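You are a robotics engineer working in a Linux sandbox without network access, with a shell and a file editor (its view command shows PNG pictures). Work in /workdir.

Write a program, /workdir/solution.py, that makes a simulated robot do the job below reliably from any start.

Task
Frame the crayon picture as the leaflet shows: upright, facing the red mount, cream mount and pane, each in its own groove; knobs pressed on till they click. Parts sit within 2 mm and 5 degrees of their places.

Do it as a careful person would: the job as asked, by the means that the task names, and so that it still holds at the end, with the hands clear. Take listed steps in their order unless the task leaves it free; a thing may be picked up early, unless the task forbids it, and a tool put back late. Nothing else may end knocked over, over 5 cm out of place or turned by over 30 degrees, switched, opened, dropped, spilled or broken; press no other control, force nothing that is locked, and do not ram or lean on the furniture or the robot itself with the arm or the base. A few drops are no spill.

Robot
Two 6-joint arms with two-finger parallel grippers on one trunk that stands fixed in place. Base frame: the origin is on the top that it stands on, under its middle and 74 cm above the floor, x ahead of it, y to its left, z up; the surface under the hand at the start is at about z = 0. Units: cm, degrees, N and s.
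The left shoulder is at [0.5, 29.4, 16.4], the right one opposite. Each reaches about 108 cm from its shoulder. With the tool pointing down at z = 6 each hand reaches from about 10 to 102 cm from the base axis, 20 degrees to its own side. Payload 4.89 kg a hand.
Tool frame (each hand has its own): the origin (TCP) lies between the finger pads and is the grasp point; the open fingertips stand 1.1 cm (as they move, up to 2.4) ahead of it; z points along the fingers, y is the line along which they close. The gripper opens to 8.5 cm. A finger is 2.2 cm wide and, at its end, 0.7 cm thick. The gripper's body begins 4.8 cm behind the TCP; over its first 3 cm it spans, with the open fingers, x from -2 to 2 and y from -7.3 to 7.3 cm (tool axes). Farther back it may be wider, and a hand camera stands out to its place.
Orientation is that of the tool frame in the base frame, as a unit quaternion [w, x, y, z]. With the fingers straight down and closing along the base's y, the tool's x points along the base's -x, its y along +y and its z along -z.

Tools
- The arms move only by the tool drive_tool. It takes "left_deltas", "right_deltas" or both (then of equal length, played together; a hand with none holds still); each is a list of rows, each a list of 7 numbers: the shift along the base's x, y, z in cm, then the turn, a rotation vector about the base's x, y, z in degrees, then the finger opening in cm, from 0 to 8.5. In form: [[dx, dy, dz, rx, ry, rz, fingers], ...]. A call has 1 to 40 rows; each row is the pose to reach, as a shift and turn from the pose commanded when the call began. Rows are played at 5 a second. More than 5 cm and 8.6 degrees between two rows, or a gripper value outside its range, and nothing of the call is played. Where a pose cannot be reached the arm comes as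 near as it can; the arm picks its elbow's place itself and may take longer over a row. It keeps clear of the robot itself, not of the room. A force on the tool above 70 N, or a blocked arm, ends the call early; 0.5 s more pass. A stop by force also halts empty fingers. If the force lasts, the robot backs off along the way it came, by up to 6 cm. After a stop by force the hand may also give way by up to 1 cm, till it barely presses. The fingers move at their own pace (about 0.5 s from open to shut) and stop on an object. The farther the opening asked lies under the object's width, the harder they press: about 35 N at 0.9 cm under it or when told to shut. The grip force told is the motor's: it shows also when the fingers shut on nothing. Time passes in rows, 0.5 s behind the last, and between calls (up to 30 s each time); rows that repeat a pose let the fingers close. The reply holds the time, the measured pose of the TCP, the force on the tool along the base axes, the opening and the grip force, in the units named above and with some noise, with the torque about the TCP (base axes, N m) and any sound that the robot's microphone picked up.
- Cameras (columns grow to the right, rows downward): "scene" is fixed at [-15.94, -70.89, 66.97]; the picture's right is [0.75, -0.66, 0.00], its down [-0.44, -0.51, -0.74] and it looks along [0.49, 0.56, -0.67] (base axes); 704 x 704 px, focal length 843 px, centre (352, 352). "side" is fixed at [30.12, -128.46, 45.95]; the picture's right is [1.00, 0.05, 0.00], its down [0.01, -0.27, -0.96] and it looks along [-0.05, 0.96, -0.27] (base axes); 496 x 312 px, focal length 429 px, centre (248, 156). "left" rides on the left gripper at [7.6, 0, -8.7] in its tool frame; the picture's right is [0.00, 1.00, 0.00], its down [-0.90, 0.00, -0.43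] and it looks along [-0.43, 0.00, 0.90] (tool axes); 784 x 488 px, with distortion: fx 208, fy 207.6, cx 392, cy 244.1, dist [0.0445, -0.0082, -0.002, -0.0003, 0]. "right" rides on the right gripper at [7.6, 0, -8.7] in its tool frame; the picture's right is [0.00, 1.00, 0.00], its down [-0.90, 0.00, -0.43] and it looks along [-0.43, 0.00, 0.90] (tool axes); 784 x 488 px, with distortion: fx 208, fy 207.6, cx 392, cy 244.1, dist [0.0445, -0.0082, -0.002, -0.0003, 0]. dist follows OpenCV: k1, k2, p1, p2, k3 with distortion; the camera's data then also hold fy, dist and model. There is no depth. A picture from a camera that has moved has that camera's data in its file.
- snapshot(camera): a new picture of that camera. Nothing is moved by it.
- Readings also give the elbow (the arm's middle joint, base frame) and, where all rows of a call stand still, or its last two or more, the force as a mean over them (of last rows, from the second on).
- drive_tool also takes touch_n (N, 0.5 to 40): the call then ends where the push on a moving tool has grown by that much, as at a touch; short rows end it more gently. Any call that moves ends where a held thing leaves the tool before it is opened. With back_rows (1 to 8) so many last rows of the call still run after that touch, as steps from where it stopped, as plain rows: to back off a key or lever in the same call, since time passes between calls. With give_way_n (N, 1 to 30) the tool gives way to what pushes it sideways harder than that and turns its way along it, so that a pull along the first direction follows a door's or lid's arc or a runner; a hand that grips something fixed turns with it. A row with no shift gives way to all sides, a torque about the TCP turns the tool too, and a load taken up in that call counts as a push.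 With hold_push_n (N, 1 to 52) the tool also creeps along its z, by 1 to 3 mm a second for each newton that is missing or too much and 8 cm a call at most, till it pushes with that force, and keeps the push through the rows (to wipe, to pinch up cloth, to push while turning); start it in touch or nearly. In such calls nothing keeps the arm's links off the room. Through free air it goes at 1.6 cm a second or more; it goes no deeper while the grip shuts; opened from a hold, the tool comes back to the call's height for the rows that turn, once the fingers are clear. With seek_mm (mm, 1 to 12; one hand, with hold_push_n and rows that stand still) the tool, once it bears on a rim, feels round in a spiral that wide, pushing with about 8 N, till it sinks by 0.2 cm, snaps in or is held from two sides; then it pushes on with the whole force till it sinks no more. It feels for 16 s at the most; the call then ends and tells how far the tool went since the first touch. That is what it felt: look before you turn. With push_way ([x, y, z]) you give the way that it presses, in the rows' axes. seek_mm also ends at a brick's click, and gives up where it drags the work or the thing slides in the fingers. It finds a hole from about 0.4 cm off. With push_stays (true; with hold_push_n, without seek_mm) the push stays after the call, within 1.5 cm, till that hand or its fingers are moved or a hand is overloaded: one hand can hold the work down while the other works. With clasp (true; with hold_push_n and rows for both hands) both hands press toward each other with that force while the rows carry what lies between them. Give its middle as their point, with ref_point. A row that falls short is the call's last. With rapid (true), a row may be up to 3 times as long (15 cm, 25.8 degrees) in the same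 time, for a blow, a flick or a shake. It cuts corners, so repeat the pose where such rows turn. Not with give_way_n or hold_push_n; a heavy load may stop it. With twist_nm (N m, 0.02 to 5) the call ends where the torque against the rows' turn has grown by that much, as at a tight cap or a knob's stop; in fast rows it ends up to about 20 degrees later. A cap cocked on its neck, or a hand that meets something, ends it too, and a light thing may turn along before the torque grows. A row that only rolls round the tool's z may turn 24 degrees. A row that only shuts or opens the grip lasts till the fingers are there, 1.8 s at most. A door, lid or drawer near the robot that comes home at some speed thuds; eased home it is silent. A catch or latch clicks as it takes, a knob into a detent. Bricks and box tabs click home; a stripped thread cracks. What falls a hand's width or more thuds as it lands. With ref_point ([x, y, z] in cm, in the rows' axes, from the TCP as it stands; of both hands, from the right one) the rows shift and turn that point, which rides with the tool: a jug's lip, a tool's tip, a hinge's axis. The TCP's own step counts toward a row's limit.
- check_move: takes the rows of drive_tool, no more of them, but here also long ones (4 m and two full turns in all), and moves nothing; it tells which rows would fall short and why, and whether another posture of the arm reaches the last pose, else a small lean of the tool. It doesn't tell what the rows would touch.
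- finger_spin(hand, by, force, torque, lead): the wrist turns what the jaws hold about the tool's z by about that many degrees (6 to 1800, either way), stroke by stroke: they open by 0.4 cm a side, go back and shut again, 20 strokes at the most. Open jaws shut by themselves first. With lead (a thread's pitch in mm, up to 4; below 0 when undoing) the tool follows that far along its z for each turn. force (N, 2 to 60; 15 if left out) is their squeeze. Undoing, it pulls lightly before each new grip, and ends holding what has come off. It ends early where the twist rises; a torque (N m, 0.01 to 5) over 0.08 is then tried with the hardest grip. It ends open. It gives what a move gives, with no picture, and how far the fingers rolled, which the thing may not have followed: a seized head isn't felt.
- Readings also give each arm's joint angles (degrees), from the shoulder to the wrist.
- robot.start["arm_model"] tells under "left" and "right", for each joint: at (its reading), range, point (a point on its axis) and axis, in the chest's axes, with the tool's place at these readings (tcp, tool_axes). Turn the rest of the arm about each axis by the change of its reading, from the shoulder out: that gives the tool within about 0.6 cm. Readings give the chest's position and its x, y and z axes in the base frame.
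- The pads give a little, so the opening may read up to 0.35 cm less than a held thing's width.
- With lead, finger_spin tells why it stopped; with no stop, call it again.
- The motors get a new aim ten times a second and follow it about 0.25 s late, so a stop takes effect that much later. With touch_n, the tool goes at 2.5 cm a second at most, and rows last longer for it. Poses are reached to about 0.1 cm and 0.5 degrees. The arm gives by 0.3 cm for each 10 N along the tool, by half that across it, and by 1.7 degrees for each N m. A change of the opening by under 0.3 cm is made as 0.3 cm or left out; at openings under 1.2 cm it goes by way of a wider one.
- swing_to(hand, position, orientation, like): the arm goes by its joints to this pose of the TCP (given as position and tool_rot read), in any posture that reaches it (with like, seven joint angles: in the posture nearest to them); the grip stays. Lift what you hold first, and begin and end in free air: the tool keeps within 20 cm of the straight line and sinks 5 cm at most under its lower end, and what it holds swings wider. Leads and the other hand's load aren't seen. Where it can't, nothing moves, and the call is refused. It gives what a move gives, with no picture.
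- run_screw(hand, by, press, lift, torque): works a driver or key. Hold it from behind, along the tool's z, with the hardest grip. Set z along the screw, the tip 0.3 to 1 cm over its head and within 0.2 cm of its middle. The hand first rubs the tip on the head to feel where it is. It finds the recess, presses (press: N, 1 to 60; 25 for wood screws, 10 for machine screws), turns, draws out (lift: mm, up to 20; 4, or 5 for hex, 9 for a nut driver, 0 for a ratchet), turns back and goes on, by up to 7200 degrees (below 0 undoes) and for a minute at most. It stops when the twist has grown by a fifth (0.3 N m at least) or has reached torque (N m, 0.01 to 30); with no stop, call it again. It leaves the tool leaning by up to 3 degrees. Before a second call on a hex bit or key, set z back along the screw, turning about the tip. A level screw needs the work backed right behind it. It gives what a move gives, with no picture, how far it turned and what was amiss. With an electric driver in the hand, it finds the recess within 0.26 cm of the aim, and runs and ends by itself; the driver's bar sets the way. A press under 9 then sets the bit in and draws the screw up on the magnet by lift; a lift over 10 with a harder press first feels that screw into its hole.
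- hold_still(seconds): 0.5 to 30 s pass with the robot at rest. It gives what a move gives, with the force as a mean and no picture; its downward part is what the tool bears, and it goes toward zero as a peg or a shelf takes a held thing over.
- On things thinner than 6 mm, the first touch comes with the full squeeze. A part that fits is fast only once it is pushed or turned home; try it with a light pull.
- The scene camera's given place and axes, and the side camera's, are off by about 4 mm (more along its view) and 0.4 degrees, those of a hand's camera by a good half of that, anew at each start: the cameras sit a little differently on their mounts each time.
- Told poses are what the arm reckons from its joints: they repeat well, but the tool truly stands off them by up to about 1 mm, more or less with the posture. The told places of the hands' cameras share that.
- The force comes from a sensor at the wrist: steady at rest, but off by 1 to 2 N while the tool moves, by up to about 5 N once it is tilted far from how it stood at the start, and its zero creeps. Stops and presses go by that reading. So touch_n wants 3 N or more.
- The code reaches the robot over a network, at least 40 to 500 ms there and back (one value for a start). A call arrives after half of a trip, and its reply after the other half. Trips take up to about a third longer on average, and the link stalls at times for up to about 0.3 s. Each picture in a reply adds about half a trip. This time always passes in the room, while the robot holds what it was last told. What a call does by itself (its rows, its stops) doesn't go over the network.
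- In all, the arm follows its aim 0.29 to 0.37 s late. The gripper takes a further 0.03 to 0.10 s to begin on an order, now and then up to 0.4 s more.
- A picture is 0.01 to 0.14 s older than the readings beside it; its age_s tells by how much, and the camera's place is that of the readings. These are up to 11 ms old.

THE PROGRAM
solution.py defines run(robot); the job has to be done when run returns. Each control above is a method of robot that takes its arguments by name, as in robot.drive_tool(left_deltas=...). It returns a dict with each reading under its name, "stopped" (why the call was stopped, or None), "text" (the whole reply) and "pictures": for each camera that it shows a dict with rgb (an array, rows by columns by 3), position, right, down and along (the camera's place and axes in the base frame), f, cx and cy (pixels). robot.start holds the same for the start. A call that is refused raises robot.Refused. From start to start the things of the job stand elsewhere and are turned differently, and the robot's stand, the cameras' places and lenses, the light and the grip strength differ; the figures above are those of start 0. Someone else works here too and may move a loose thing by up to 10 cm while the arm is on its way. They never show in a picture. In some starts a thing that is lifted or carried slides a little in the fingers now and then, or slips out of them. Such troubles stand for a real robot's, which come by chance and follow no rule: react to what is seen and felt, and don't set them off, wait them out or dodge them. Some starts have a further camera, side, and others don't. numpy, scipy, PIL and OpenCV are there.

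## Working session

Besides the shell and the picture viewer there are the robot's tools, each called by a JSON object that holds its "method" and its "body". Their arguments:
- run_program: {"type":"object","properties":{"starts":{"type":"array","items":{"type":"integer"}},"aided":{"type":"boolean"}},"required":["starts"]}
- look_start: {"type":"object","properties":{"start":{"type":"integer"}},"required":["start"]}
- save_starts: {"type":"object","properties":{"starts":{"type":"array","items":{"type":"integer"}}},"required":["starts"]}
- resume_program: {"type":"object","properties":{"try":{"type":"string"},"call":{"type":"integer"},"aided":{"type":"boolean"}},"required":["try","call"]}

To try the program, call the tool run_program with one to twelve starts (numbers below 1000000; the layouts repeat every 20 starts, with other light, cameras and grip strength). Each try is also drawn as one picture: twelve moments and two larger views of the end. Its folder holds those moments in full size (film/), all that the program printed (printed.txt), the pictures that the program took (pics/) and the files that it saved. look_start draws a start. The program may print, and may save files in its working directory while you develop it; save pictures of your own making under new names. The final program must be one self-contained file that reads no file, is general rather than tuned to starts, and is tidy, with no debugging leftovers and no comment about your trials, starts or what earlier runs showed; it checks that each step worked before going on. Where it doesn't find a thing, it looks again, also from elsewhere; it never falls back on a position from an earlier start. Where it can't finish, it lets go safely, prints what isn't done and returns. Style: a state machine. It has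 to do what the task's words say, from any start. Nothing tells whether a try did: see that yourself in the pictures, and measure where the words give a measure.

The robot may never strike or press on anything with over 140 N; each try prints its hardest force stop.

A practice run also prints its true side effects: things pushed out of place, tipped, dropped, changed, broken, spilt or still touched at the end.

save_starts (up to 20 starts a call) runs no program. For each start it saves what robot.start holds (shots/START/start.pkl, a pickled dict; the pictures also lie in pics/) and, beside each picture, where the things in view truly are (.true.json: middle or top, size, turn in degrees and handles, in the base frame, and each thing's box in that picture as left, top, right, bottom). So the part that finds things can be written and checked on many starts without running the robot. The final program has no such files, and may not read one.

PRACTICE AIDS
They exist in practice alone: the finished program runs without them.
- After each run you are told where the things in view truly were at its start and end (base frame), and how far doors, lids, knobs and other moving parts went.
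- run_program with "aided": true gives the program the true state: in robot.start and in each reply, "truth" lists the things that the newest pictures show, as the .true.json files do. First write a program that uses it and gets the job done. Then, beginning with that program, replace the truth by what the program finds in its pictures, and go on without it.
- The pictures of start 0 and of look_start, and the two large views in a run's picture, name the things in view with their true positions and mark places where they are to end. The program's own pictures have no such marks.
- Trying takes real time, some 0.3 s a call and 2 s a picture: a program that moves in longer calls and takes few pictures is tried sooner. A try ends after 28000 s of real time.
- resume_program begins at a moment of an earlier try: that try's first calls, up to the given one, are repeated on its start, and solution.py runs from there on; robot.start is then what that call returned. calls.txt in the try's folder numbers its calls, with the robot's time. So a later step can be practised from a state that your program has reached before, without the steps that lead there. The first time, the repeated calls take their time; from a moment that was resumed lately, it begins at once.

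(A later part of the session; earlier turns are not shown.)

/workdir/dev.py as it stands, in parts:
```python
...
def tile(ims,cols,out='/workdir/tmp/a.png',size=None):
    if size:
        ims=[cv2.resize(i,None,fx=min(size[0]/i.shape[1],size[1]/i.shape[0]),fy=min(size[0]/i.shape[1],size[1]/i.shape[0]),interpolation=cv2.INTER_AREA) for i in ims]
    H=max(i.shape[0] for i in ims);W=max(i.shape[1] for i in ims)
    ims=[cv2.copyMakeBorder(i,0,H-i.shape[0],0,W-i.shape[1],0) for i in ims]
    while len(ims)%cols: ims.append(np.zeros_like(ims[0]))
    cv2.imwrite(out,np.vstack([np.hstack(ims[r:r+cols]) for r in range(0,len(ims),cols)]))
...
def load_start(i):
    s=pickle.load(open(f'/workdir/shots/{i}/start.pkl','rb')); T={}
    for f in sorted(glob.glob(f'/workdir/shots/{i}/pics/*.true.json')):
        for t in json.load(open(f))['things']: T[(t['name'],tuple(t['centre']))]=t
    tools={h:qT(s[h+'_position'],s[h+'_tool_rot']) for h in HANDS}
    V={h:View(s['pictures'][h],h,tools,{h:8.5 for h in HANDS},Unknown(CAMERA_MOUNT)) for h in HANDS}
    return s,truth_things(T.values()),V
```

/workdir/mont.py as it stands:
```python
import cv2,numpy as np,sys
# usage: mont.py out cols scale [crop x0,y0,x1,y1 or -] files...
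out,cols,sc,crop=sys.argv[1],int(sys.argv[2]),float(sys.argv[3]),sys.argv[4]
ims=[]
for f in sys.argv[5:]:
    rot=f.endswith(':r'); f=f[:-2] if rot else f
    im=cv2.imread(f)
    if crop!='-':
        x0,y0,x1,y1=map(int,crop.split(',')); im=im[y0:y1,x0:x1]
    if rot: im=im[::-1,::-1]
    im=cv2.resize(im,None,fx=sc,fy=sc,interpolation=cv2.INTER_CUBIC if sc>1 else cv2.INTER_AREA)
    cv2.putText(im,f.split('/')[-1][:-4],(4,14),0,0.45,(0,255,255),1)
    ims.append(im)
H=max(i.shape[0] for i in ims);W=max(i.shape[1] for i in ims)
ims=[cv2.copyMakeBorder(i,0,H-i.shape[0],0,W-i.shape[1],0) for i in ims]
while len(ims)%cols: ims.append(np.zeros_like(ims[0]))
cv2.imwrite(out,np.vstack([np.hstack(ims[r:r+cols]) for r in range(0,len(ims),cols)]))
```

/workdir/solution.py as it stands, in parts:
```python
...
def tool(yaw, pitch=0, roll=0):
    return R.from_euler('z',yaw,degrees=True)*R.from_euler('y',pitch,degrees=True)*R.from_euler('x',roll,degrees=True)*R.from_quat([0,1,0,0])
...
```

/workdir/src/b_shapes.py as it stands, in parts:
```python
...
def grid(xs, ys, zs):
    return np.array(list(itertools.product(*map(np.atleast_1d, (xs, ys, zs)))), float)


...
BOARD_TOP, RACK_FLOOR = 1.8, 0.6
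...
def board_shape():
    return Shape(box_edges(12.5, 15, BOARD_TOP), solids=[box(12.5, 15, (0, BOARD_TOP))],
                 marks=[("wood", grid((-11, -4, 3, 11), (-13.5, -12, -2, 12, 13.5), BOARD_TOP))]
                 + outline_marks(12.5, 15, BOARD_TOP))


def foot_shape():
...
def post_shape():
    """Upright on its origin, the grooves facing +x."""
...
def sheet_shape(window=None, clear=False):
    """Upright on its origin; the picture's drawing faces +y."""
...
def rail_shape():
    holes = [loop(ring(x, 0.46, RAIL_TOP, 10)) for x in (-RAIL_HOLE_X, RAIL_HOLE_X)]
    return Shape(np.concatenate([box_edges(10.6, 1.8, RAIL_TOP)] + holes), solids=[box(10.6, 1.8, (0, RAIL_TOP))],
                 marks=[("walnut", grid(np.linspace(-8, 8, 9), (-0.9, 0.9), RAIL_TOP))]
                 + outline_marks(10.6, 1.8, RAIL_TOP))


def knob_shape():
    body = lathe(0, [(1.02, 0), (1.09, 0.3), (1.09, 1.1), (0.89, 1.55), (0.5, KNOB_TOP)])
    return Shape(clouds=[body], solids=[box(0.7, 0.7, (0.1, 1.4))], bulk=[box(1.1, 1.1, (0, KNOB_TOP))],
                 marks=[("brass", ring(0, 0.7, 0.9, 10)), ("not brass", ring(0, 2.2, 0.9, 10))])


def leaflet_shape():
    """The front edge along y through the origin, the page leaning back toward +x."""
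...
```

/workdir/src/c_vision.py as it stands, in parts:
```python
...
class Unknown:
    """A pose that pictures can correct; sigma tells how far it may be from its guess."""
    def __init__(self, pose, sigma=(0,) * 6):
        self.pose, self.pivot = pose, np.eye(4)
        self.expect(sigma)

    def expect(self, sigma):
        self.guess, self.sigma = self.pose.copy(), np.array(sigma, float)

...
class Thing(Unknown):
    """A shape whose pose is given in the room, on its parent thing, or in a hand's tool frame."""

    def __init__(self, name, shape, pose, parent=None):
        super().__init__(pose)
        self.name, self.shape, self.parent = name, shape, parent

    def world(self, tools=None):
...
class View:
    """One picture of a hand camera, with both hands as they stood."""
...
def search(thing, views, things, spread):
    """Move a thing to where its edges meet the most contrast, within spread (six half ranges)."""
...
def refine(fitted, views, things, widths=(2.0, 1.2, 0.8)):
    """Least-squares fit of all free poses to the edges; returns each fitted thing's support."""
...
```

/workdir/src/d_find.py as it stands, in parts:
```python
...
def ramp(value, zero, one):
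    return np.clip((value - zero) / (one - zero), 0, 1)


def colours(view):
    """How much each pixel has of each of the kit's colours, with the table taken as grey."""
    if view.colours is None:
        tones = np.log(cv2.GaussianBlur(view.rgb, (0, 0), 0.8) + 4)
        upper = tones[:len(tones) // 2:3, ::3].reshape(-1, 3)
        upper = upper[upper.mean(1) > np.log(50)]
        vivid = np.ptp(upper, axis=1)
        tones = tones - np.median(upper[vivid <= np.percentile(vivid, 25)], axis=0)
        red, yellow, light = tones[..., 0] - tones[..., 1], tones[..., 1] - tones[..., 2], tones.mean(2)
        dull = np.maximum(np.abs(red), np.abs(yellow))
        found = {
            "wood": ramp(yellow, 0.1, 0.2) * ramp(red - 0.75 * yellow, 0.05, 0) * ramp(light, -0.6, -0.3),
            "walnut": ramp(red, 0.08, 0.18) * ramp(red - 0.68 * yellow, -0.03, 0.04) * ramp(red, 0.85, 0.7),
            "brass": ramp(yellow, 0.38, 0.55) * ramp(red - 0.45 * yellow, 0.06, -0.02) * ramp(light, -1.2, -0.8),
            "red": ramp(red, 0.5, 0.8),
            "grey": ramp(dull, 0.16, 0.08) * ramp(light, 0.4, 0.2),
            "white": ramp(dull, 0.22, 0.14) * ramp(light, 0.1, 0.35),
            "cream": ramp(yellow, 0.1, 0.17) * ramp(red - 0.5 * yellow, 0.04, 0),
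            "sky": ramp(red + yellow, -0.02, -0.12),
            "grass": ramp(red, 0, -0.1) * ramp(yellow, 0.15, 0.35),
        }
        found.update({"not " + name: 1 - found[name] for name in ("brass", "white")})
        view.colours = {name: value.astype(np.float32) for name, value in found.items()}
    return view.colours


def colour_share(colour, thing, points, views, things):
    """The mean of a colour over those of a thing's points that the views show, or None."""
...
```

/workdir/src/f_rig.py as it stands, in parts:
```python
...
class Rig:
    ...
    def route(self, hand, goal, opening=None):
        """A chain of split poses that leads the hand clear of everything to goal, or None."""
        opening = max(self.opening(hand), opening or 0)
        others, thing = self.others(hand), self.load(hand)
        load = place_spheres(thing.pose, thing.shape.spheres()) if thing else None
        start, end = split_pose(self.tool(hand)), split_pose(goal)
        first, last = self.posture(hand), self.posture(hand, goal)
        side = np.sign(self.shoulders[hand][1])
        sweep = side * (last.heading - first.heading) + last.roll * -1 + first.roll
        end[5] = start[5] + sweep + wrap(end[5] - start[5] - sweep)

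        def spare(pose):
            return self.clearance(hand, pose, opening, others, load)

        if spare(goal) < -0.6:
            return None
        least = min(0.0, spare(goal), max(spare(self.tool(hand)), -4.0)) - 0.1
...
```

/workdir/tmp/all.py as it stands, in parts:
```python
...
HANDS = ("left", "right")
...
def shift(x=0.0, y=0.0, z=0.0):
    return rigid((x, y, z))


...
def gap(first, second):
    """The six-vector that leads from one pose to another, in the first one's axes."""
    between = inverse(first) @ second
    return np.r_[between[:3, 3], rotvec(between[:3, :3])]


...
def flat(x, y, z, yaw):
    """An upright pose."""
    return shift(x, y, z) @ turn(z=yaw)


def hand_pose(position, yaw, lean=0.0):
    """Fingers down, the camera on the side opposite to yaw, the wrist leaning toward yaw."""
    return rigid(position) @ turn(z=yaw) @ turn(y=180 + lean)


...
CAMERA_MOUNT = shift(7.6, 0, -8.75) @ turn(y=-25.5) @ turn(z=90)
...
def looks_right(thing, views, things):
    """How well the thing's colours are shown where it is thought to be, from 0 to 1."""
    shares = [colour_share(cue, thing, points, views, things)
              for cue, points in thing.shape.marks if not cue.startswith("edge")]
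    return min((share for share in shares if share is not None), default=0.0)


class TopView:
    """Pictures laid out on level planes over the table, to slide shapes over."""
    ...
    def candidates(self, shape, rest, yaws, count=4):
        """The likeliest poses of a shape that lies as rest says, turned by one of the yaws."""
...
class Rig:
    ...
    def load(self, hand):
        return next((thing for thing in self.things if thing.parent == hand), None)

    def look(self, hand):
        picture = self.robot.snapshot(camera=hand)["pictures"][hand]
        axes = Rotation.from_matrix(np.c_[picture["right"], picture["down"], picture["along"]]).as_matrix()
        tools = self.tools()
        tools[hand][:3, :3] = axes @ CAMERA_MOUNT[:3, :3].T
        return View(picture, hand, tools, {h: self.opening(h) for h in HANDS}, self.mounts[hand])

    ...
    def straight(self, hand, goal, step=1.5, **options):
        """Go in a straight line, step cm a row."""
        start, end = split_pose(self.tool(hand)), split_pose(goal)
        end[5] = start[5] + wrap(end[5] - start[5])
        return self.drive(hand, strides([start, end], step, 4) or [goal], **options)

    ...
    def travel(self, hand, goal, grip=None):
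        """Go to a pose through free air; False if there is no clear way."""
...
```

View /workdir/tmp/a.png

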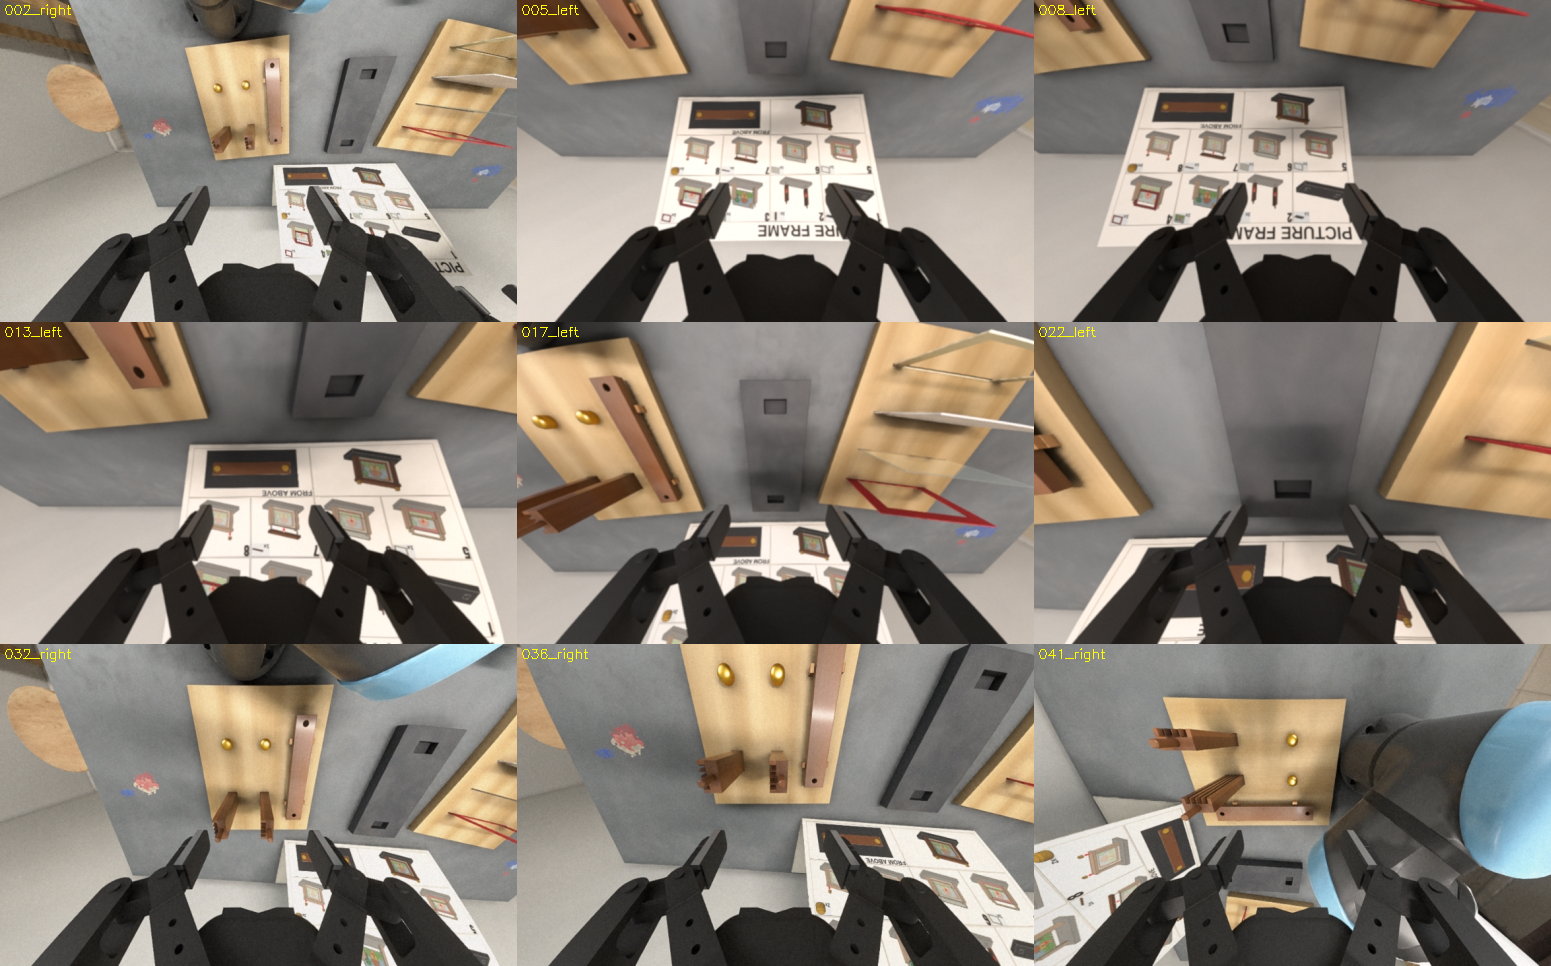

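```bash
cd /workdir; mkdir -p devsrc; cat > build.py <<'E'
import glob,sys
src=''.join(open(f).read() for f in sorted(glob.glob('/workdir/src/*.py')))
for f in sys.argv[1:]: src+='\n\n'+open('/workdir/devsrc/'+f+'.py').read()
compile(src,'solution.py','exec')
open('/workdir/solution.py','w').write(src)
print(len(src.splitlines()),'lines')
E
cat > devsrc/collect.py <<'E'
import pickle
def run(robot):
    rig=Rig(robot); out=[]
    def snap(h):
        v=rig.look(h)
        p={'rgb':v.rgb.astype(np.uint8),'f':v.focal[0],'fy':v.focal[1],'cx':v.centre[0]+.5,'cy':v.centre[1]+.5,'dist':v.dist}
        out.append((p,h,v.tools,v.openings))
    for h,s in (('left',1),('right',-1)):
        t=rig.tool(h); t[2,3]=max(t[2,3],38); rig.straight(h,t,4)
    for h,s in (('left',1),('right',-1)):
        print(h,rig.travel(h,hand_pose((43,32*s,38),0)))
    for h,s in (('left',1),('right',-1)):
        snap(h)
        print(h,rig.travel(h,hand_pose((43,8*s,38),0))); snap(h)
        print(h,rig.travel(h,hand_pose((42,22*s,34),-120*s))); snap(h)
        print(h,rig.travel(h,hand_pose((43,32*s,38),0)))
    pickle.dump((out,robot.start.get('truth')),open('views.pkl','wb'))
E
python3 build.py collect
```

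```text
941 lines
```

{"method": "run_program", "body": {"starts": [13], "aided": true}}

```text
start 13: the program ran to its end; ended at 34 s after 16 calls; force stops 0; side effects: none; picture: runs/005_start13/film.png
truly, at the start (base frame, cm): slate frame foot middle [39.4, 10.5, 1.3], turned 102.0 degrees; grooved frame post middle [39.2, -19.9, 8.8], turned -76.0 degrees; grooved frame post middle [41.0, -27.2, 8.8], turned -76.0 degrees; frame top rail middle [31.6, -14.6, 3.3], turned 14.0 degrees; mounted crayon picture middle [32.0, 44.3, 6.7], turned -86.0 degrees; red window mount middle [44.5, 45.2, 6.6], turned -86.0 degrees; cream window mount middle [25.9, 43.9, 6.6], turned -86.0 degrees; acrylic pane middle [38.2, 44.8, 6.6], turned -86.0 degrees; brass frame knob middle [27.6, -22.9, 2.7], turned -76.0 degrees; brass frame knob middle [29.4, -30.2, 2.7], turned -76.0 degrees; picture frame leaflet middle [62.5, 7.5, 13.3], turned -90.0 degrees; frame parts board middle [33.6, -22.4, 1.6], turned -76.0 degrees
truly, at the end (base frame, cm): slate frame foot middle [39.4, 10.5, 1.3], turned 102.0 degrees; grooved frame post middle [39.2, -19.9, 8.8], turned -76.0 degrees; grooved frame post middle [41.0, -27.2, 8.8], turned -76.0 degrees; frame top rail middle [31.6, -14.6, 3.3], turned 14.0 degrees; mounted crayon picture middle [32.0, 44.3, 6.7], turned -86.0 degrees; red window mount middle [44.5, 45.2, 6.6], turned -86.0 degrees; cream window mount middle [25.9, 43.9, 6.6], turned -86.0 degrees; acrylic pane middle [38.2, 44.8, 6.6], turned -86.0 degrees; brass frame knob middle [27.6, -22.9, 2.7], turned -76.0 degrees; brass frame knob middle [29.4, -30.2, 2.7], turned -76.0 degrees; frame parts board middle [33.6, -22.4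, 1.6], turned -76.0 degrees; sheet board middle [36.1, 44.6, 0.9], turned -86.0 degrees; picture frame leaflet middle [62.5, 7.5, 13.3], turned -90.0 degrees
left True
right True
left True
left True
left True
right True
right True
right True
```

{"method": "run_program", "body": {"starts": [21,24,29,36,27], "aided": true}}

```text
start 21: the program ran to its end; ended at 33 s after 16 calls; force stops 0; side effects: none; picture: runs/006_start21/film.png
truly, at the start (base frame, cm): slate frame foot middle [31.3, 2.1, 1.3], turned -24.0 degrees; grooved frame post middle [40.8, -33.3, 8.8], turned -95.0 degrees; grooved frame post middle [40.2, -40.8, 8.8], turned -95.0 degrees; frame top rail middle [35.4, -25.9, 3.3], turned -5.0 degrees; mounted crayon picture middle [30.1, 28.8, 6.7], turned -81.0 degrees; red window mount middle [42.4, 30.7, 6.6], turned -81.0 degrees; cream window mount middle [24.0, 27.8, 6.6], turned -81.0 degrees; acrylic pane middle [36.2, 29.7, 6.6], turned -81.0 degrees; brass frame knob middle [28.9, -32.3, 2.7], turned -95.0 degrees; brass frame knob middle [28.2, -39.8, 2.7], turned -95.0 degrees; picture frame leaflet middle [62.6, 1.7, 13.3], turned -91.0 degrees; sheet board middle [34.1, 29.4, 0.9], turned -81.0 degrees; frame parts board middle [34.8, -33.8, 1.6], turned -95.0 degrees
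truly, at the end (base frame, cm): slate frame foot middle [31.3, 2.1, 1.3], turned -24.0 degrees; grooved frame post middle [40.8, -33.3, 8.8], turned -95.0 degrees; grooved frame post middle [40.2, -40.8, 8.8], turned -95.0 degrees; frame top rail middle [35.4, -25.9, 3.3], turned -5.0 degrees; mounted crayon picture middle [30.1, 28.8, 6.7], turned -81.0 degrees; red window mount middle [42.4, 30.7, 6.6], turned -81.0 degrees; cream window mount middle [24.0, 27.8, 6.6], turned -81.0 degrees; acrylic pane middle [36.2, 29.7, 6.6], turned -81.0 degrees; brass frame knob middle [28.9, -32.3, 2.7], turned -95.0 degrees; brass frame knob middle [28.2, -39.8, 2.7], turned -95.0 degrees; frame parts board middle [34.8, -33.8, 1.6], turned -95.0 degrees; sheet board middle [34.1, 29.4, 0.9], turned -81.0 degrees
left True
right True
left True
left True
left True
right True
right True
right True

start 24: the program ran to its end; ended at 40 s after 16 calls; force stops 0; side effects: none; picture: runs/006_start24/film.png
truly, at the start (base frame, cm): slate frame foot middle [30.7, 11.5, 1.3], turned 87.0 degrees; grooved frame post middle [42.8, -28.5, 8.8], turned -81.0 degrees; grooved frame post middle [43.9, -35.9, 8.8], turned -81.0 degrees; frame top rail middle [35.8, -22.5, 3.3], turned 9.0 degrees; mounted crayon picture middle [29.1, 42.3, 6.7], turned -77.0 degrees; red window mount middle [41.3, 45.0, 6.6], turned -77.0 degrees; cream window mount middle [23.1, 41.0, 6.6], turned -77.0 degrees; acrylic pane middle [35.2, 43.7, 6.6], turned -77.0 degrees; brass frame knob middle [30.9, -30.3, 2.7], turned -81.0 degrees; brass frame knob middle [32.1, -37.8, 2.7], turned -81.0 degrees; picture frame leaflet middle [62.5, 7.4, 13.3], turned -92.0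 degrees; sheet board middle [33.1, 43.2, 0.9], turned -77.0 degrees; frame parts board middle [37.0, -30.4, 1.6], turned -81.0 degrees
truly, at the end (base frame, cm): slate frame foot middle [30.7, 11.5, 1.3], turned 87.0 degrees; grooved frame post middle [42.8, -28.5, 8.8], turned -81.0 degrees; grooved frame post middle [43.9, -35.9, 8.8], turned -81.0 degrees; frame top rail middle [35.8, -22.5, 3.3], turned 9.0 degrees; mounted crayon picture middle [29.1, 42.3, 6.7], turned -77.0 degrees; red window mount middle [41.3, 45.0, 6.6], turned -77.0 degrees; cream window mount middle [23.1, 41.0, 6.6], turned -77.0 degrees; acrylic pane middle [35.2, 43.7, 6.6], turned -77.0 degrees; brass frame knob middle [30.9, -30.3, 2.7], turned -81.0 degrees; brass frame knob middle [32.1, -37.8, 2.7], turned -81.0 degrees; frame parts board middle [37.0, -30.4, 1.6], turned -81.0 degrees; sheet board middle [33.1, 43.2, 0.9], turned -77.0 degrees; picture frame leaflet middle [62.5, 7.4, 13.3], turned -92.0 degrees
left True
right True
left True
left True
left True
right True
right True
right True

start 29: the program ran to its end; ended at 36 s after 16 calls; force stops 0; side effects: none; picture: runs/006_start29/film.png
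truly, at the start (base frame, cm): slate frame foot middle [32.3, -8.6, 1.3], turned -174.0 degrees; grooved frame post middle [41.6, -44.1, 8.8], turned -92.0 degrees; grooved frame post middle [41.4, -51.6, 8.8], turned -92.0 degrees; frame top rail middle [35.9, -36.9, 3.3], turned -2.0 degrees; mounted crayon picture middle [28.4, 18.7, 6.7], turned -98.0 degrees; red window mount middle [40.8, 17.0, 6.6], turned -98.0 degrees; cream window mount middle [22.4, 19.5, 6.6], turned -98.0 degrees; acrylic pane middle [34.6, 17.8, 6.6], turned -98.0 degrees; brass frame knob middle [29.6, -43.7, 2.7], turned -92.0 degrees; brass frame knob middle [29.4, -51.2, 2.7], turned -92.0 degrees; picture frame leaflet middle [61.8, -4.9, 13.3], turned -88.0 degrees; sheet board middle [32.5, 18.1, 0.9], turned -98.0 degrees
truly, at the end (base frame, cm): slate frame foot middle [32.3, -8.6, 1.3], turned -174.0 degrees; grooved frame post middle [41.6, -44.1, 8.8], turned -92.0 degrees; grooved frame post middle [41.4, -51.6, 8.8], turned -92.0 degrees; frame top rail middle [35.9, -36.9, 3.3], turned -2.0 degrees; mounted crayon picture middle [28.4, 18.7, 6.7], turned -98.0 degrees; red window mount middle [40.8, 17.0, 6.6], turned -98.0 degrees; cream window mount middle [22.4, 19.5, 6.6], turned -98.0 degrees; acrylic pane middle [34.6, 17.8, 6.6], turned -98.0 degrees; brass frame knob middle [29.6, -43.7, 2.7], turned -92.0 degrees; brass frame knob middle [29.4, -51.2, 2.7], turned -92.0 degrees; frame parts board middle [35.6, -44.9, 1.6], turned -92.0 degrees; sheet board middle [32.5, 18.1, 0.9], turned -98.0 degrees; picture frame leaflet middle [61.8, -4.9, 13.3], turned -88.0 degrees
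left True
right True
left True
left True
left True
right True
right True
right True

start 36: the program ran to its end; ended at 35 s after 16 calls; force stops 0; side effects: none; picture: runs/006_start36/film.png
truly, at the start (base frame, cm): slate frame foot middle [29.3, 2.9, 1.3], turned 8.0 degrees; grooved frame post middle [40.1, -19.7, 8.8], turned -90.0 degrees; grooved frame post middle [40.1, -27.2, 8.8], turned -90.0 degrees; frame top rail middle [34.0, -12.7, 3.3], turned 0.0 degrees; mounted crayon picture middle [29.0, 30.9, 6.7], turned -107.0 degrees; red window mount middle [40.9, 27.3, 6.6], turned -107.0 degrees; cream window mount middle [23.1, 32.6, 6.6], turned -107.0 degrees; acrylic pane middle [34.9, 29.1, 6.6], turned -107.0 degrees; brass frame knob middle [28.1, -19.8, 2.7], turned -90.0 degrees; brass frame knob middle [28.1, -27.3, 2.7], turned -90.0 degrees; picture frame leaflet middle [62.8, 1.1, 13.3], turned -90.0 degrees; frame parts board middle [34.1, -20.7, 1.6], turned -90.0 degrees; sheet board middle [32.9, 29.7, 0.9], turned -107.0 degrees
truly, at the end (base frame, cm): slate frame foot middle [29.3, 2.9, 1.3], turned 8.0 degrees; grooved frame post middle [40.1, -19.7, 8.8], turned -90.0 degrees; grooved frame post middle [40.1, -27.2, 8.8], turned -90.0 degrees; frame top rail middle [34.0, -12.7, 3.3], turned 0.0 degrees; mounted crayon picture middle [29.0, 30.9, 6.7], turned -107.0 degrees; red window mount middle [40.9, 27.3, 6.6], turned -107.0 degrees; cream window mount middle [23.1, 32.6, 6.6], turned -107.0 degrees; acrylic pane middle [34.9, 29.1, 6.6], turned -107.0 degrees; brass frame knob middle [28.1, -19.8, 2.7], turned -90.0 degrees; brass frame knob middle [28.1, -27.3, 2.7], turned -90.0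 degrees; sheet board middle [32.9, 29.7, 0.9], turned -107.0 degrees; frame parts board middle [34.1, -20.7, 1.6], turned -90.0 degrees
left True
right True
left True
left True
left True
right True
right True
right True

start 27: the program ran to its end; ended at 34 s after 16 calls; force stops 0; side effects: none; picture: runs/006_start27/film.png
truly, at the start (base frame, cm): slate frame foot middle [35.4, 6.1, 1.3], turned -45.0 degrees; grooved frame post middle [40.4, -27.0, 8.8], turned -96.0 degrees; grooved frame post middle [39.7, -34.5, 8.8], turned -96.0 degrees; frame top rail middle [35.2, -19.5, 3.3], turned -6.0 degrees; mounted crayon picture middle [27.2, 39.3, 6.7], turned -80.0 degrees; red window mount middle [39.4, 41.6, 6.6], turned -80.0 degrees; cream window mount middle [21.2, 38.2, 6.6], turned -80.0 degrees; acrylic pane middle [33.3, 40.4, 6.6], turned -80.0 degrees; brass frame knob middle [28.5, -25.8, 2.7], turned -96.0 degrees; brass frame knob middle [27.7, -33.3, 2.7], turned -96.0 degrees; picture frame leaflet middle [60.8, 9.7, 13.3], turned -92.0 degrees; sheet board middle [31.2, 40.0, 0.9], turned -80.0 degrees; frame parts board middle [34.4, -27.4, 1.6], turned -96.0 degrees
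truly, at the end (base frame, cm): slate frame foot middle [35.4, 6.1, 1.3], turned -45.0 degrees; grooved frame post middle [40.4, -27.0, 8.8], turned -96.0 degrees; grooved frame post middle [39.7, -34.5, 8.8], turned -96.0 degrees; frame top rail middle [35.2, -19.5, 3.3], turned -6.0 degrees; mounted crayon picture middle [27.2, 39.3, 6.7], turned -80.0 degrees; red window mount middle [39.4, 41.6, 6.6], turned -80.0 degrees; cream window mount middle [21.2, 38.2, 6.6], turned -80.0 degrees; acrylic pane middle [33.3, 40.4, 6.6], turned -80.0 degrees; brass frame knob middle [28.5, -25.8, 2.7], turned -96.0 degrees; brass frame knob middle [27.7, -33.3, 2.7], turned -96.0 degrees; frame parts board middle [34.4, -27.4, 1.6], turned -96.0 degrees; sheet board middle [31.2, 40.0, 0.9], turned -80.0 degrees; picture frame leaflet middle [60.8, 9.7, 13.3], turned -92.0 degrees
left True
right True
left True
left True
left True
right True
right True
right True
```

```bash
cd /workdir; cat >> dev.py <<'E'
def load_views(d):
    out,truth=pickle.load(open(d+'/views.pkl','rb'))
    m={h:Unknown(CAMERA_MOUNT) for h in HANDS}
    n=int(d.split('start')[-1])%20
    return [View(p,h,t,o,m[h]) for p,h,t,o in out],load_start(n)[1]
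E
cat > t2.py <<'E'
exec(open('dev.py').read())
import time
ims=[]
for d in sorted(glob.glob('runs/00[56]_*')):
    V,T=load_views(d)
    V4=[V[i] for i in (0,1,3,4)]
    t0=time.process_time()
    top=TopView(V4)
    print(d)
    for name,shape,yaws,cnt in (('foot',foot_shape(),np.arange(0,180,3),3),('board',board_shape(),np.arange(0,180,3),4),('leaflet',leaflet_shape(),np.arange(-30,31,3),2)):
        for c in top.candidates(shape,np.eye(4),yaws,cnt):
            th=Thing(name,shape,c.copy()); th.expect((1,1,0,0,0,3))
            search(th,V4,[],(1,1,0,0,0,4)); s=refine([th],V4,[])
            tr=min((t for t in T if name in t.name),key=lambda t:np.linalg.norm(t.pose[:3,3]-th.pose[:3,3]))
            g=gap(tr.pose,th.pose)
            print('  ',name,c[:2,3],'->',g[[0,1,5]],'sup %.2f col %.2f'%(s[0],looks_right(th,V4,[])))
    print('  time',time.process_time()-t0)
    ims+=[v.rgb[...,::-1].astype(np.uint8) for v in (V[0],V[2],V[3])]
tile(ims[:12],3,size=(520,330))
E
python3 t2.py
```

```text
runs/005_start13
   foot [39.8 10.5] -> [-0.051 -0.02  -0.415] sup 0.60 col 1.00
   foot [47.3  0.9] -> [-11.671  -5.307  74.019] sup 0.29 col 0.94
   foot [40.7  5.7] -> [-4.651  0.024 -0.506] sup 0.42 col 1.00
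   board [ 34.1 -22.2] -> [   0.099    0.054 -179.462] sup 0.75 col 0.99
   board [36.8 44.7] -> [-64.597  18.819 170.013] sup 0.56 col 0.88
   board [29.6 44.4] -> [-65.8    12.01  170.015] sup 0.53 col 0.85
   board [ 34.4 -25.2] -> [   2.945    0.077 -179.505] sup 0.51 col 0.71
   leaflet [53.3  7.5] -> [0.126 0.006 0.03 ] sup 0.71 col 0.96
   leaflet [53.6 26.4] -> [-0.027 18.179  1.147] sup 0.42 col 0.57
  time 7.125972723
runs/006_start21
   foot [31.7  2.7] -> [  -0.16     0.47  -179.566] sup 0.74 col 1.00
   foot [47.9 -3.3] -> [  17.646    1.359 -174.268] sup 0.36 col 0.83
   foot [49.4 -6.3] -> [ 20.234   0.223 178.285] sup 0.37 col 0.82
   board [ 35. -33.] -> [ -0.311  -0.127 179.984] sup 0.69 col 1.00
   board [34.7 30.3] -> [ -0.409   0.074 179.664] sup 0.67 col 0.86
   board [28.1 29.1] -> [ -0.507  -6.685 179.353] sup 0.60 col 0.92
   board [31.7 30. ] -> [ -0.469  -2.832 179.249] sup 0.55 col 0.63
   leaflet [53.3  1.8] -> [0.215 0.179 0.238] sup 0.69 col 0.90
   leaflet [54.2 21. ] -> [ 0.44  18.963 -1.51 ] sup 0.37 col 0.64
  time 6.359355321000001
runs/006_start24
   foot [30.8 11.7] -> [ 0.122 -0.057 -0.758] sup 0.62 col 1.00
   foot [31.1 16.5] -> [ 4.714 -0.129 -0.833] sup 0.40 col 0.96
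   foot [31.1 -8.1] -> [-20.266  -1.416   8.081] sup 0.26 col 0.82
   board [ 37.1 -30. ] -> [  0.064  -0.14  179.605] sup 0.61 col 0.99
   board [33.8 43.2] -> [ -0.001   0.087 179.218] sup 0.69 col 0.90
   board [27.2 42. ] -> [ -0.105  -7.009 179.159] sup 0.60 col 0.93
   board [ 37.4 -33. ] -> [  3.504  -0.18  179.466] sup 0.46 col 0.71
   leaflet [53.3  7.8] -> [ 0.065  0.044 -0.45 ] sup 0.72 col 0.94
   leaflet [54.5 26.4] -> [ 0.243 18.486 -0.808] sup 0.43 col 0.65
  time 6.547747502
runs/006_start27
   foot [35.9  6.6] -> [  0.064   0.22  179.726] sup 0.85 col 1.00
   foot [45.5 -5.4] -> [ 15.762  -1.399 132.292] sup 0.38 col 0.84
   foot [39.2  3.6] -> [  4.616   0.205 179.776] sup 0.52 col 1.00
   board [ 35.  -27.3] -> [  -0.033    0.145 -179.608] sup 0.77 col 1.00
   board [32.  40.8] -> [  -0.171    0.23  -179.423] sup 0.77 col 0.94
   board [25.1 39.3] -> [  -0.078   -6.838 -179.328] sup 0.71 col 0.95
   board [28.4 39.9] -> [  -0.13    -2.601 -179.283] sup 0.64 col 0.75
   leaflet [51.8  9.9] -> [0.373 0.126 0.499] sup 0.81 col 0.94
   leaflet [52.4 29.1] -> [ 0.226 18.396  0.562] sup 0.44 col 0.56
  time 6.704652385000003
runs/006_start29
   foot [32.6 -8.4] -> [   0.152   -0.001 -179.681] sup 0.77 col 1.00
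   foot [29.6 -8.7] -> [   2.31     0.006 -179.609] sup 0.56 col 1.00
   foot [ 49.1 -10.5] -> [-16.668   3.66  -24.818] sup 0.31 col 0.83
   board [ 35.9 -45. ] -> [  62.253   11.931 -173.746] sup 0.75 col 0.96
   board [33.2 18.3] -> [   0.02    -0.161 -179.473] sup 0.82 col 0.96
   board [36.5 18. ] -> [  -0.012    4.072 -179.574] sup 0.64 col 0.58
   board [28.1 19.2] -> [   0.044   -3.984 -179.611] sup 0.73 col 0.62
   leaflet [52.4 -4.5] -> [ 0.149  0.079 -0.368] sup 0.74 col 0.91
   leaflet [52.7 13.8] -> [ 0.323 18.664 -0.753] sup 0.42 col 0.67
  time 6.1277214839999985
runs/006_start36
   foot [29.6  3.3] -> [-0.082  0.391 -0.233] sup 0.56 col 1.00
   foot [26.6  2.7] -> [-2.333  0.404 -0.171] sup 0.45 col 1.00
   foot [55.1 -8.7] -> [ 22.982 -14.8    82.207] sup 0.42 col 0.84
   board [ 34.1 -20.4] -> [  -0.31    -0.205 -179.662] sup 0.68 col 0.99
   board [33.2 30. ] -> [   0.379   -0.232 -179.381] sup 0.65 col 0.98
   board [26.3 32.1] -> [   0.428   -7.317 -179.667] sup 0.60 col 0.80
   board [ 34.1 -15.3] -> [  -5.368   -0.231 -179.649] sup 0.41 col 0.70
   leaflet [53.3  1.2] -> [-0.017  0.062 -0.333] sup 0.71 col 0.98
   leaflet [54.2 20.1] -> [ 0.187 18.381 -0.701] sup 0.41 col 0.56
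  time 5.4954242280000045
```

View /workdir/tmp/a.png

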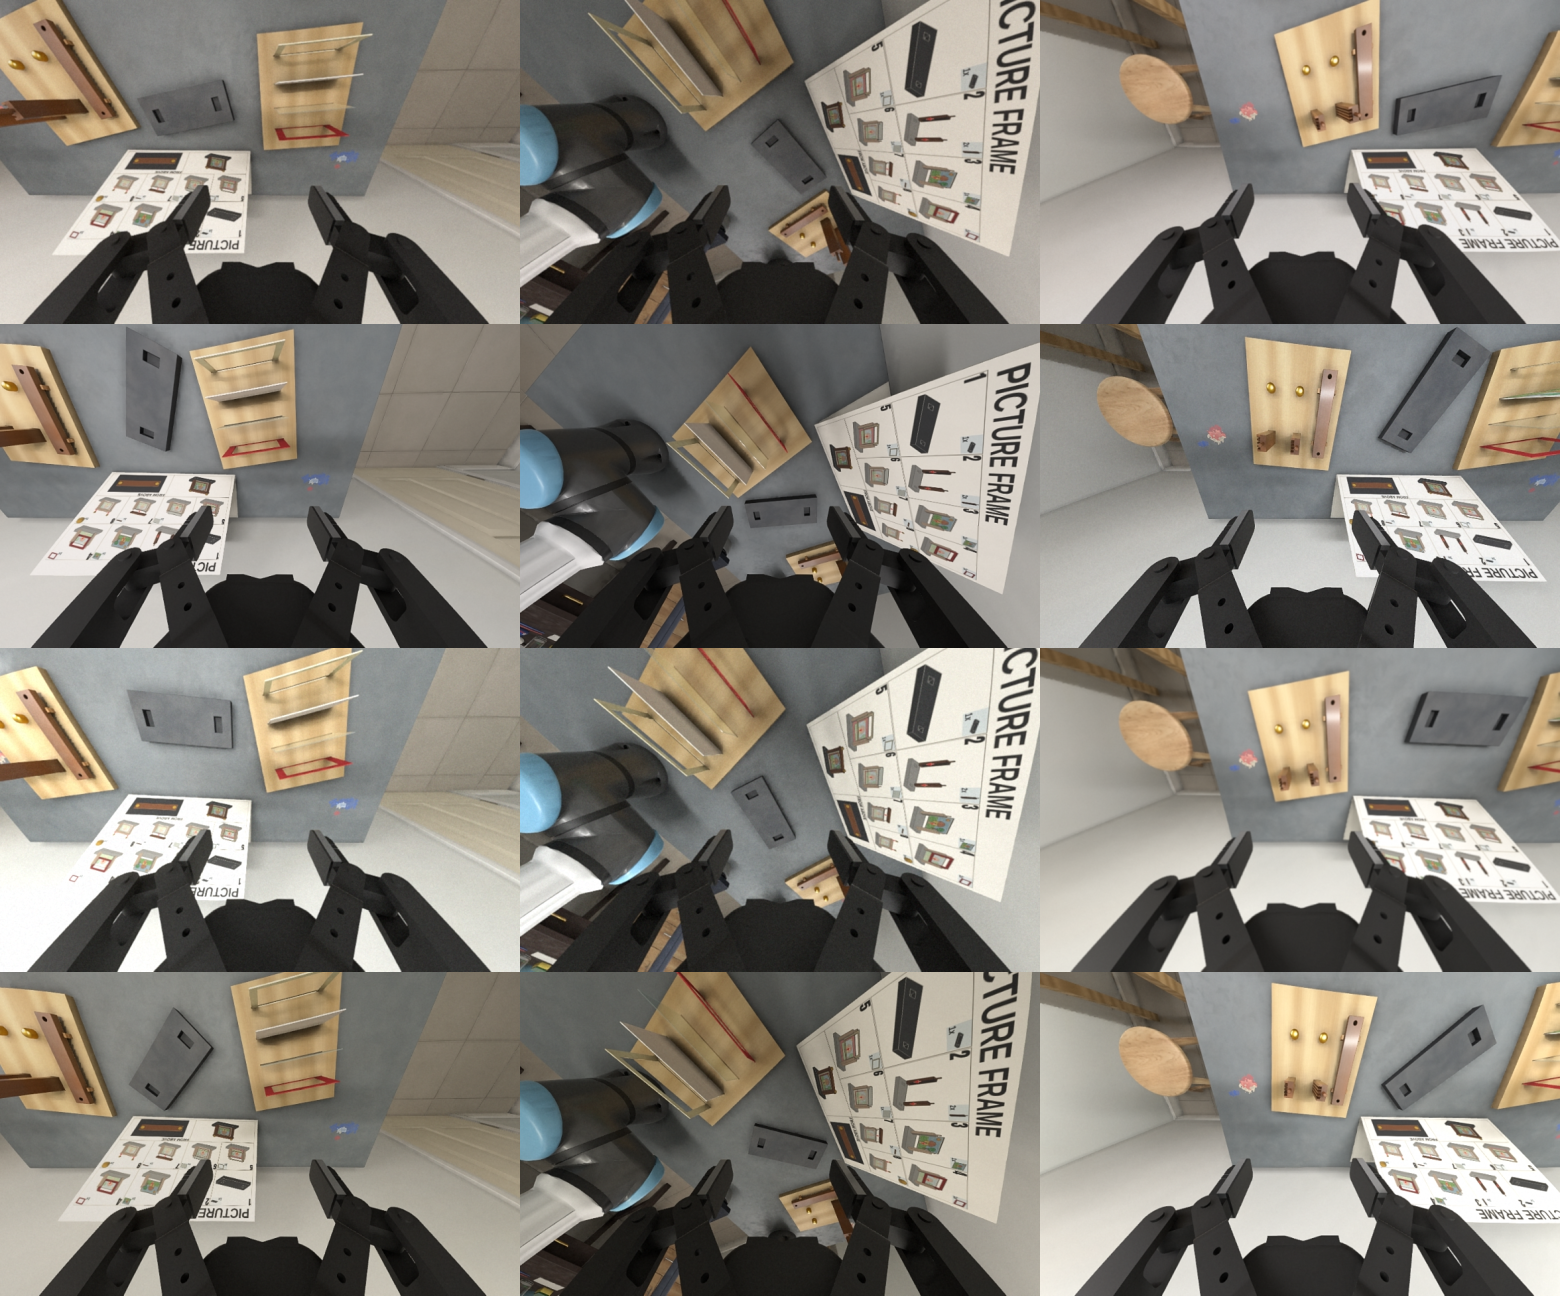

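```bash
cd /workdir; python3 - <<'E'
import re
p='src/b_shapes.py'; s=open(p).read()
s=s.replace('''                 marks=[("wood", grid((-11, -4, 3, 11), (-13.5, -12, -2, 12, 13.5), BOARD_TOP))]
''','''                 marks=[("wood", grid((-11, -4, 3, 11), (-13.5, -12, -2, 12, 13.5), BOARD_TOP))]
                 + [("not wood", grid((-9, -3, 3, 9), y, 0)) for y in (-17.5, 17.5)]
''')
open(p,'w').write(s)
p='src/d_find.py'; s=open(p).read()
s=s.replace('for name in ("brass", "white")','for name in ("wood", "brass", "white")')
open(p,'w').write(s)
E
cat > t3.py <<'E'
exec(open('dev.py').read())
for d in sorted(glob.glob('runs/00[56]_*')):
    V,T=load_views(d)
    print(d)
    V4=[V[i] for i in (0,1,3,4)]
    top=TopView(V4)
    print([ (c[:2,3]) for c in top.candidates(board_shape(),np.eye(4),np.arange(0,180,3),4)])
    for t in T:
        if t.name in('post','rail','knob'): print(t.name,'%.2f'%looks_right(t,V4,T),end=' ')
    print()
    sheets=[t for t in T if t.name in('red','cream','pane','picture')]
    sheets.sort(key=lambda t:t.pose[0,3])
    VV=[V[0],V[1],V[2]]
    for t in sheets:
        keep=t.shape
        row=[]
        others=[o for o in T if o not in sheets]
        for k,sh in (('red',sheet_shape((2.05,1.52))),('cream',sheet_shape((1.45,.92))),('plain',sheet_shape())):
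            th=Thing(k,sh,t.pose.copy()); th.expect((.3,.3,.1,2,0,1))
            s=refine([th],VV,others)
            row.append('%s %.2f'%(k,s[0]))
        border=np.vstack([grid(np.linspace(-7,7,8),0,11.6),grid((-7.8,7.8),0,(7,9,10.5))]); mid=grid(np.linspace(-5,5,6),0,(6,7.5,9))
        print('   ',t.name.ljust(8),row,[(c,round(colour_share(c,th,P,VV[2:],others),2)) for c,P in (('red',border),('cream',border),('wood',border),('wood',mid),('white',mid),('grey',mid))])
E
python3 t3.py
```

```text
runs/005_start13
[array([36.8, 44.7]), array([ 34.1, -22.2]), array([ 36.2, -29.4]), array([33.5, 43.2])]
post 0.93 post 0.91 rail 0.97 knob 0.97 knob 0.93 
    cream    ['red 0.60', 'cream 0.64', 'plain 0.67'] [('red', 0.0), ('cream', 1.0), ('wood', 1.0), ('wood', 1.0), ('white', 0.0), ('grey', 0.0)]
    picture  ['red 0.65', 'cream 0.66', 'plain 0.65'] [('red', 0.0), ('cream', 0.0), ('wood', 0.06), ('wood', 0.17), ('white', 0.28), ('grey', 0.34)]
    pane     ['red 0.52', 'cream 0.52', 'plain 0.58'] [('red', 0.0), ('cream', 0.98), ('wood', 1.0), ('wood', 1.0), ('white', 0.0), ('grey', 0.0)]
    red      ['red 0.69', 'cream 0.67', 'plain 0.78'] [('red', 0.56), ('cream', 0.0), ('wood', 0.0), ('wood', 0.0), ('white', 0.0), ('grey', 0.0)]
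runs/006_start21
[array([ 35.3, -33. ]), array([35., 30.]), array([ 34.7, -36. ]), array([32. , 32.4])]
post 0.80 post 0.90 rail 0.92 knob 0.69 knob 0.71 
    cream    ['red 0.68', 'cream 0.70', 'plain 0.77'] [('red', 0.0), ('cream', 0.93), ('wood', 0.84), ('wood', 0.67), ('white', 0.02), ('grey', 0.3)]
    picture  ['red 0.72', 'cream 0.70', 'plain 0.78'] [('red', 0.0), ('cream', 0.01), ('wood', 0.09), ('wood', 0.22), ('white', 0.57), ('grey', 0.28)]
    pane     ['red 0.61', 'cream 0.51', 'plain 0.55'] [('red', 0.0), ('cream', 0.84), ('wood', 0.95), ('wood', 1.0), ('white', 0.0), ('grey', 0.0)]
    red      ['red 0.80', 'cream 0.69', 'plain 0.80'] [('red', 0.68), ('cream', 0.0), ('wood', 0.0), ('wood', 0.0), ('white', 0.0), ('grey', 0.0)]
runs/006_start24
[array([ 37.1, -30. ]), array([33.8, 43.2]), array([ 37.4, -33. ]), array([35. , 46.5])]
post 0.92 post 0.72 rail 0.97 knob 0.85 knob 0.85 
    cream    ['red 0.64', 'cream 0.68', 'plain 0.76'] [('red', 0.0), ('cream', 0.95), ('wood', 0.89), ('wood', 1.0), ('white', 0.0), ('grey', 0.0)]
    picture  ['red 0.58', 'cream 0.56', 'plain 0.79'] [('red', 0.0), ('cream', 0.01), ('wood', 0.09), ('wood', 0.27), ('white', 0.65), ('grey', 0.22)]
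    pane     ['red 0.54', 'cream 0.47', 'plain 0.53'] [('red', 0.0), ('cream', 0.65), ('wood', 0.91), ('wood', 1.0), ('white', 0.0), ('grey', 0.0)]
    red      ['red 0.78', 'cream 0.64', 'plain 0.74'] [('red', 0.78), ('cream', 0.0), ('wood', 0.0), ('wood', 0.0), ('white', 0.0), ('grey', 0.0)]
runs/006_start27
[array([ 35.3, -27.3]), array([ 34.7, -30.3]), array([34.4, 39. ]), array([33.2, 43.5])]
post 0.83 post 0.86 rail 0.97 knob 0.91 knob 0.87 
    cream    ['red 0.60', 'cream 0.63', 'plain 0.65'] [('red', 0.0), ('cream', 0.98), ('wood', 0.94), ('wood', 0.98), ('white', 0.0), ('grey', 0.0)]
    picture  ['red 0.65', 'cream 0.62', 'plain 0.76'] [('red', 0.0), ('cream', 0.0), ('wood', 0.14), ('wood', 0.22), ('white', 0.2), ('grey', 0.26)]
    pane     ['red 0.61', 'cream 0.55', 'plain 0.59'] [('red', 0.0), ('cream', 0.78), ('wood', 0.79), ('wood', 1.0), ('white', 0.0), ('grey', 0.0)]
    red      ['red 0.83', 'cream 0.75', 'plain 0.80'] [('red', 0.41), ('cream', 0.0), ('wood', 0.0), ('wood', 0.0), ('white', 0.0), ('grey', 0.0)]
runs/006_start29
[array([ 35.9, -45. ]), array([33.2, 18.3]), array([ 35.6, -48. ]), array([35. , 15.3])]
post 0.92 post 0.99 rail 1.00 knob 0.95 knob 0.95 
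    cream    ['red 0.68', 'cream 0.79', 'plain 0.85'] [('red', 0.0), ('cream', 0.8), ('wood', 0.73), ('wood', 0.71), ('white', 0.0), ('grey', 0.29)]
    picture  ['red 0.69', 'cream 0.71', 'plain 0.80'] [('red', 0.0), ('cream', 0.0), ('wood', 0.01), ('wood', 0.07), ('white', 0.0), ('grey', 0.67)]
    pane     ['red 0.57', 'cream 0.47', 'plain 0.50'] [('red', 0.0), ('cream', 0.81), ('wood', 0.83), ('wood', 1.0), ('white', 0.0), ('grey', 0.0)]
    red      ['red 0.71', 'cream 0.64', 'plain 0.70'] [('red', 0.0), ('cream', 0.0), ('wood', 0.25), ('wood', 0.0), ('white', 0.0), ('grey', 0.0)]
runs/006_start36
[array([ 34.7, -20.4]), array([33.5, 30. ]), array([ 31.7, -18. ]), array([ 34.7, -14.7])]
post 0.94 post 0.84 rail 0.98 knob 0.82 knob 0.81 
    cream    ['red 0.48', 'cream 0.51', 'plain 0.55'] [('red', 0.0), ('cream', 0.93), ('wood', 0.87), ('wood', 0.83), ('white', 0.02), ('grey', 0.08)]
    picture  ['red 0.55', 'cream 0.54', 'plain 0.61'] [('red', 0.0), ('cream', 0.09), ('wood', 0.31), ('wood', 0.33), ('white', 0.53), ('grey', 0.24)]
    pane     ['red 0.39', 'cream 0.35', 'plain 0.35'] [('red', 0.0), ('cream', 1.0), ('wood', 1.0), ('wood', 1.0), ('white', 0.0), ('grey', 0.0)]
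    red      ['red 0.75', 'cream 0.75', 'plain 0.83'] [('red', 0.4), ('cream', 0.0), ('wood', 0.0), ('wood', 0.0), ('white', 0.0), ('grey', 0.0)]
```

```bash
cd /workdir; python3 - <<'E'
p='src/b_shapes.py'; s=open(p).read()
s=s.replace('''                 + [("not wood", grid((-9, -3, 3, 9), y, 0)) for y in (-17.5, 17.5)]
''','')
s+='''

SHAPES = {"foot": foot_shape(), "board": board_shape(), "leaflet": leaflet_shape(), "post": post_shape(),
          "picture": sheet_shape(), "red mount": sheet_shape((2.05, 1.52)), "cream mount": sheet_shape((1.45, 0.92)),
          "pane": sheet_shape(clear=True), "rail": rail_shape(), "knob": knob_shape()}
SHEETS = ("picture", "red mount", "cream mount", "pane")
ORDER = ("post", "post") + SHEETS + ("rail", "knob", "knob")

# The places that the two boards have for their parts.
CRADLES = (("post", flat(-1, 6, RACK_FLOOR, 0)), ("post", flat(6.5, 6, RACK_FLOOR, 0)), ("rail", flat(-8, 0, 2.6, 90)),
           ("knob", flat(-1, -6, BOARD_TOP, 0)), ("knob", flat(6.5, -6, BOARD_TOP, 0)))
SLOTS = tuple(shift(0, y, RACK_FLOOR) for y in (-10.5, -4.3, 1.9, 8.1))
'''
open(p,'w').write(s)

p='src/c_vision.py'; s=open(p).read()
s=s.replace('''    def __init__(self, name, shape, pose, parent=None):
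        super().__init__(pose)
        self.name, self.shape, self.parent = name, shape, parent
''','''    def __init__(self, name, pose, parent=None):
        super().__init__(pose)
        self.name, self.shape, self.parent = name, SHAPES[name], parent
''')
open(p,'w').write(s)

p='src/d_find.py'; s=open(p).read()
s=s.replace('for name in ("wood", "brass", "white")','for name in ("brass", "white")')
s=s.replace('''            "cream": ramp(yellow, 0.1, 0.17) * ramp(red - 0.5 * yellow, 0.04, 0),
            "sky": ramp(red + yellow, -0.02, -0.12),
            "grass": ramp(red, 0, -0.1) * ramp(yellow, 0.15, 0.35),
''','''            "sky": ramp(red + yellow, -0.02, -0.12),
            "grass": ramp(red, 0, -0.1) * ramp(yellow, 0.15, 0.35),
''')
open(p,'w').write(s)

p='src/f_rig.py'; s=open(p).read()
s=s.replace("sweep = side * (last.heading - first.heading) + last.roll * -1 + first.roll","sweep = side * (last.heading - first.heading) - (last.roll - first.roll)")
open(p,'w').write(s)
E
python3 mont.py tmp/a.png 5 1.3 40,100,290,330 shots/{0,1,2,3,4,5,6,8,9,10,11,12,14,15,16,17,18,19,13,7}/pics/000_scene.png
```

```text
(no output)
```

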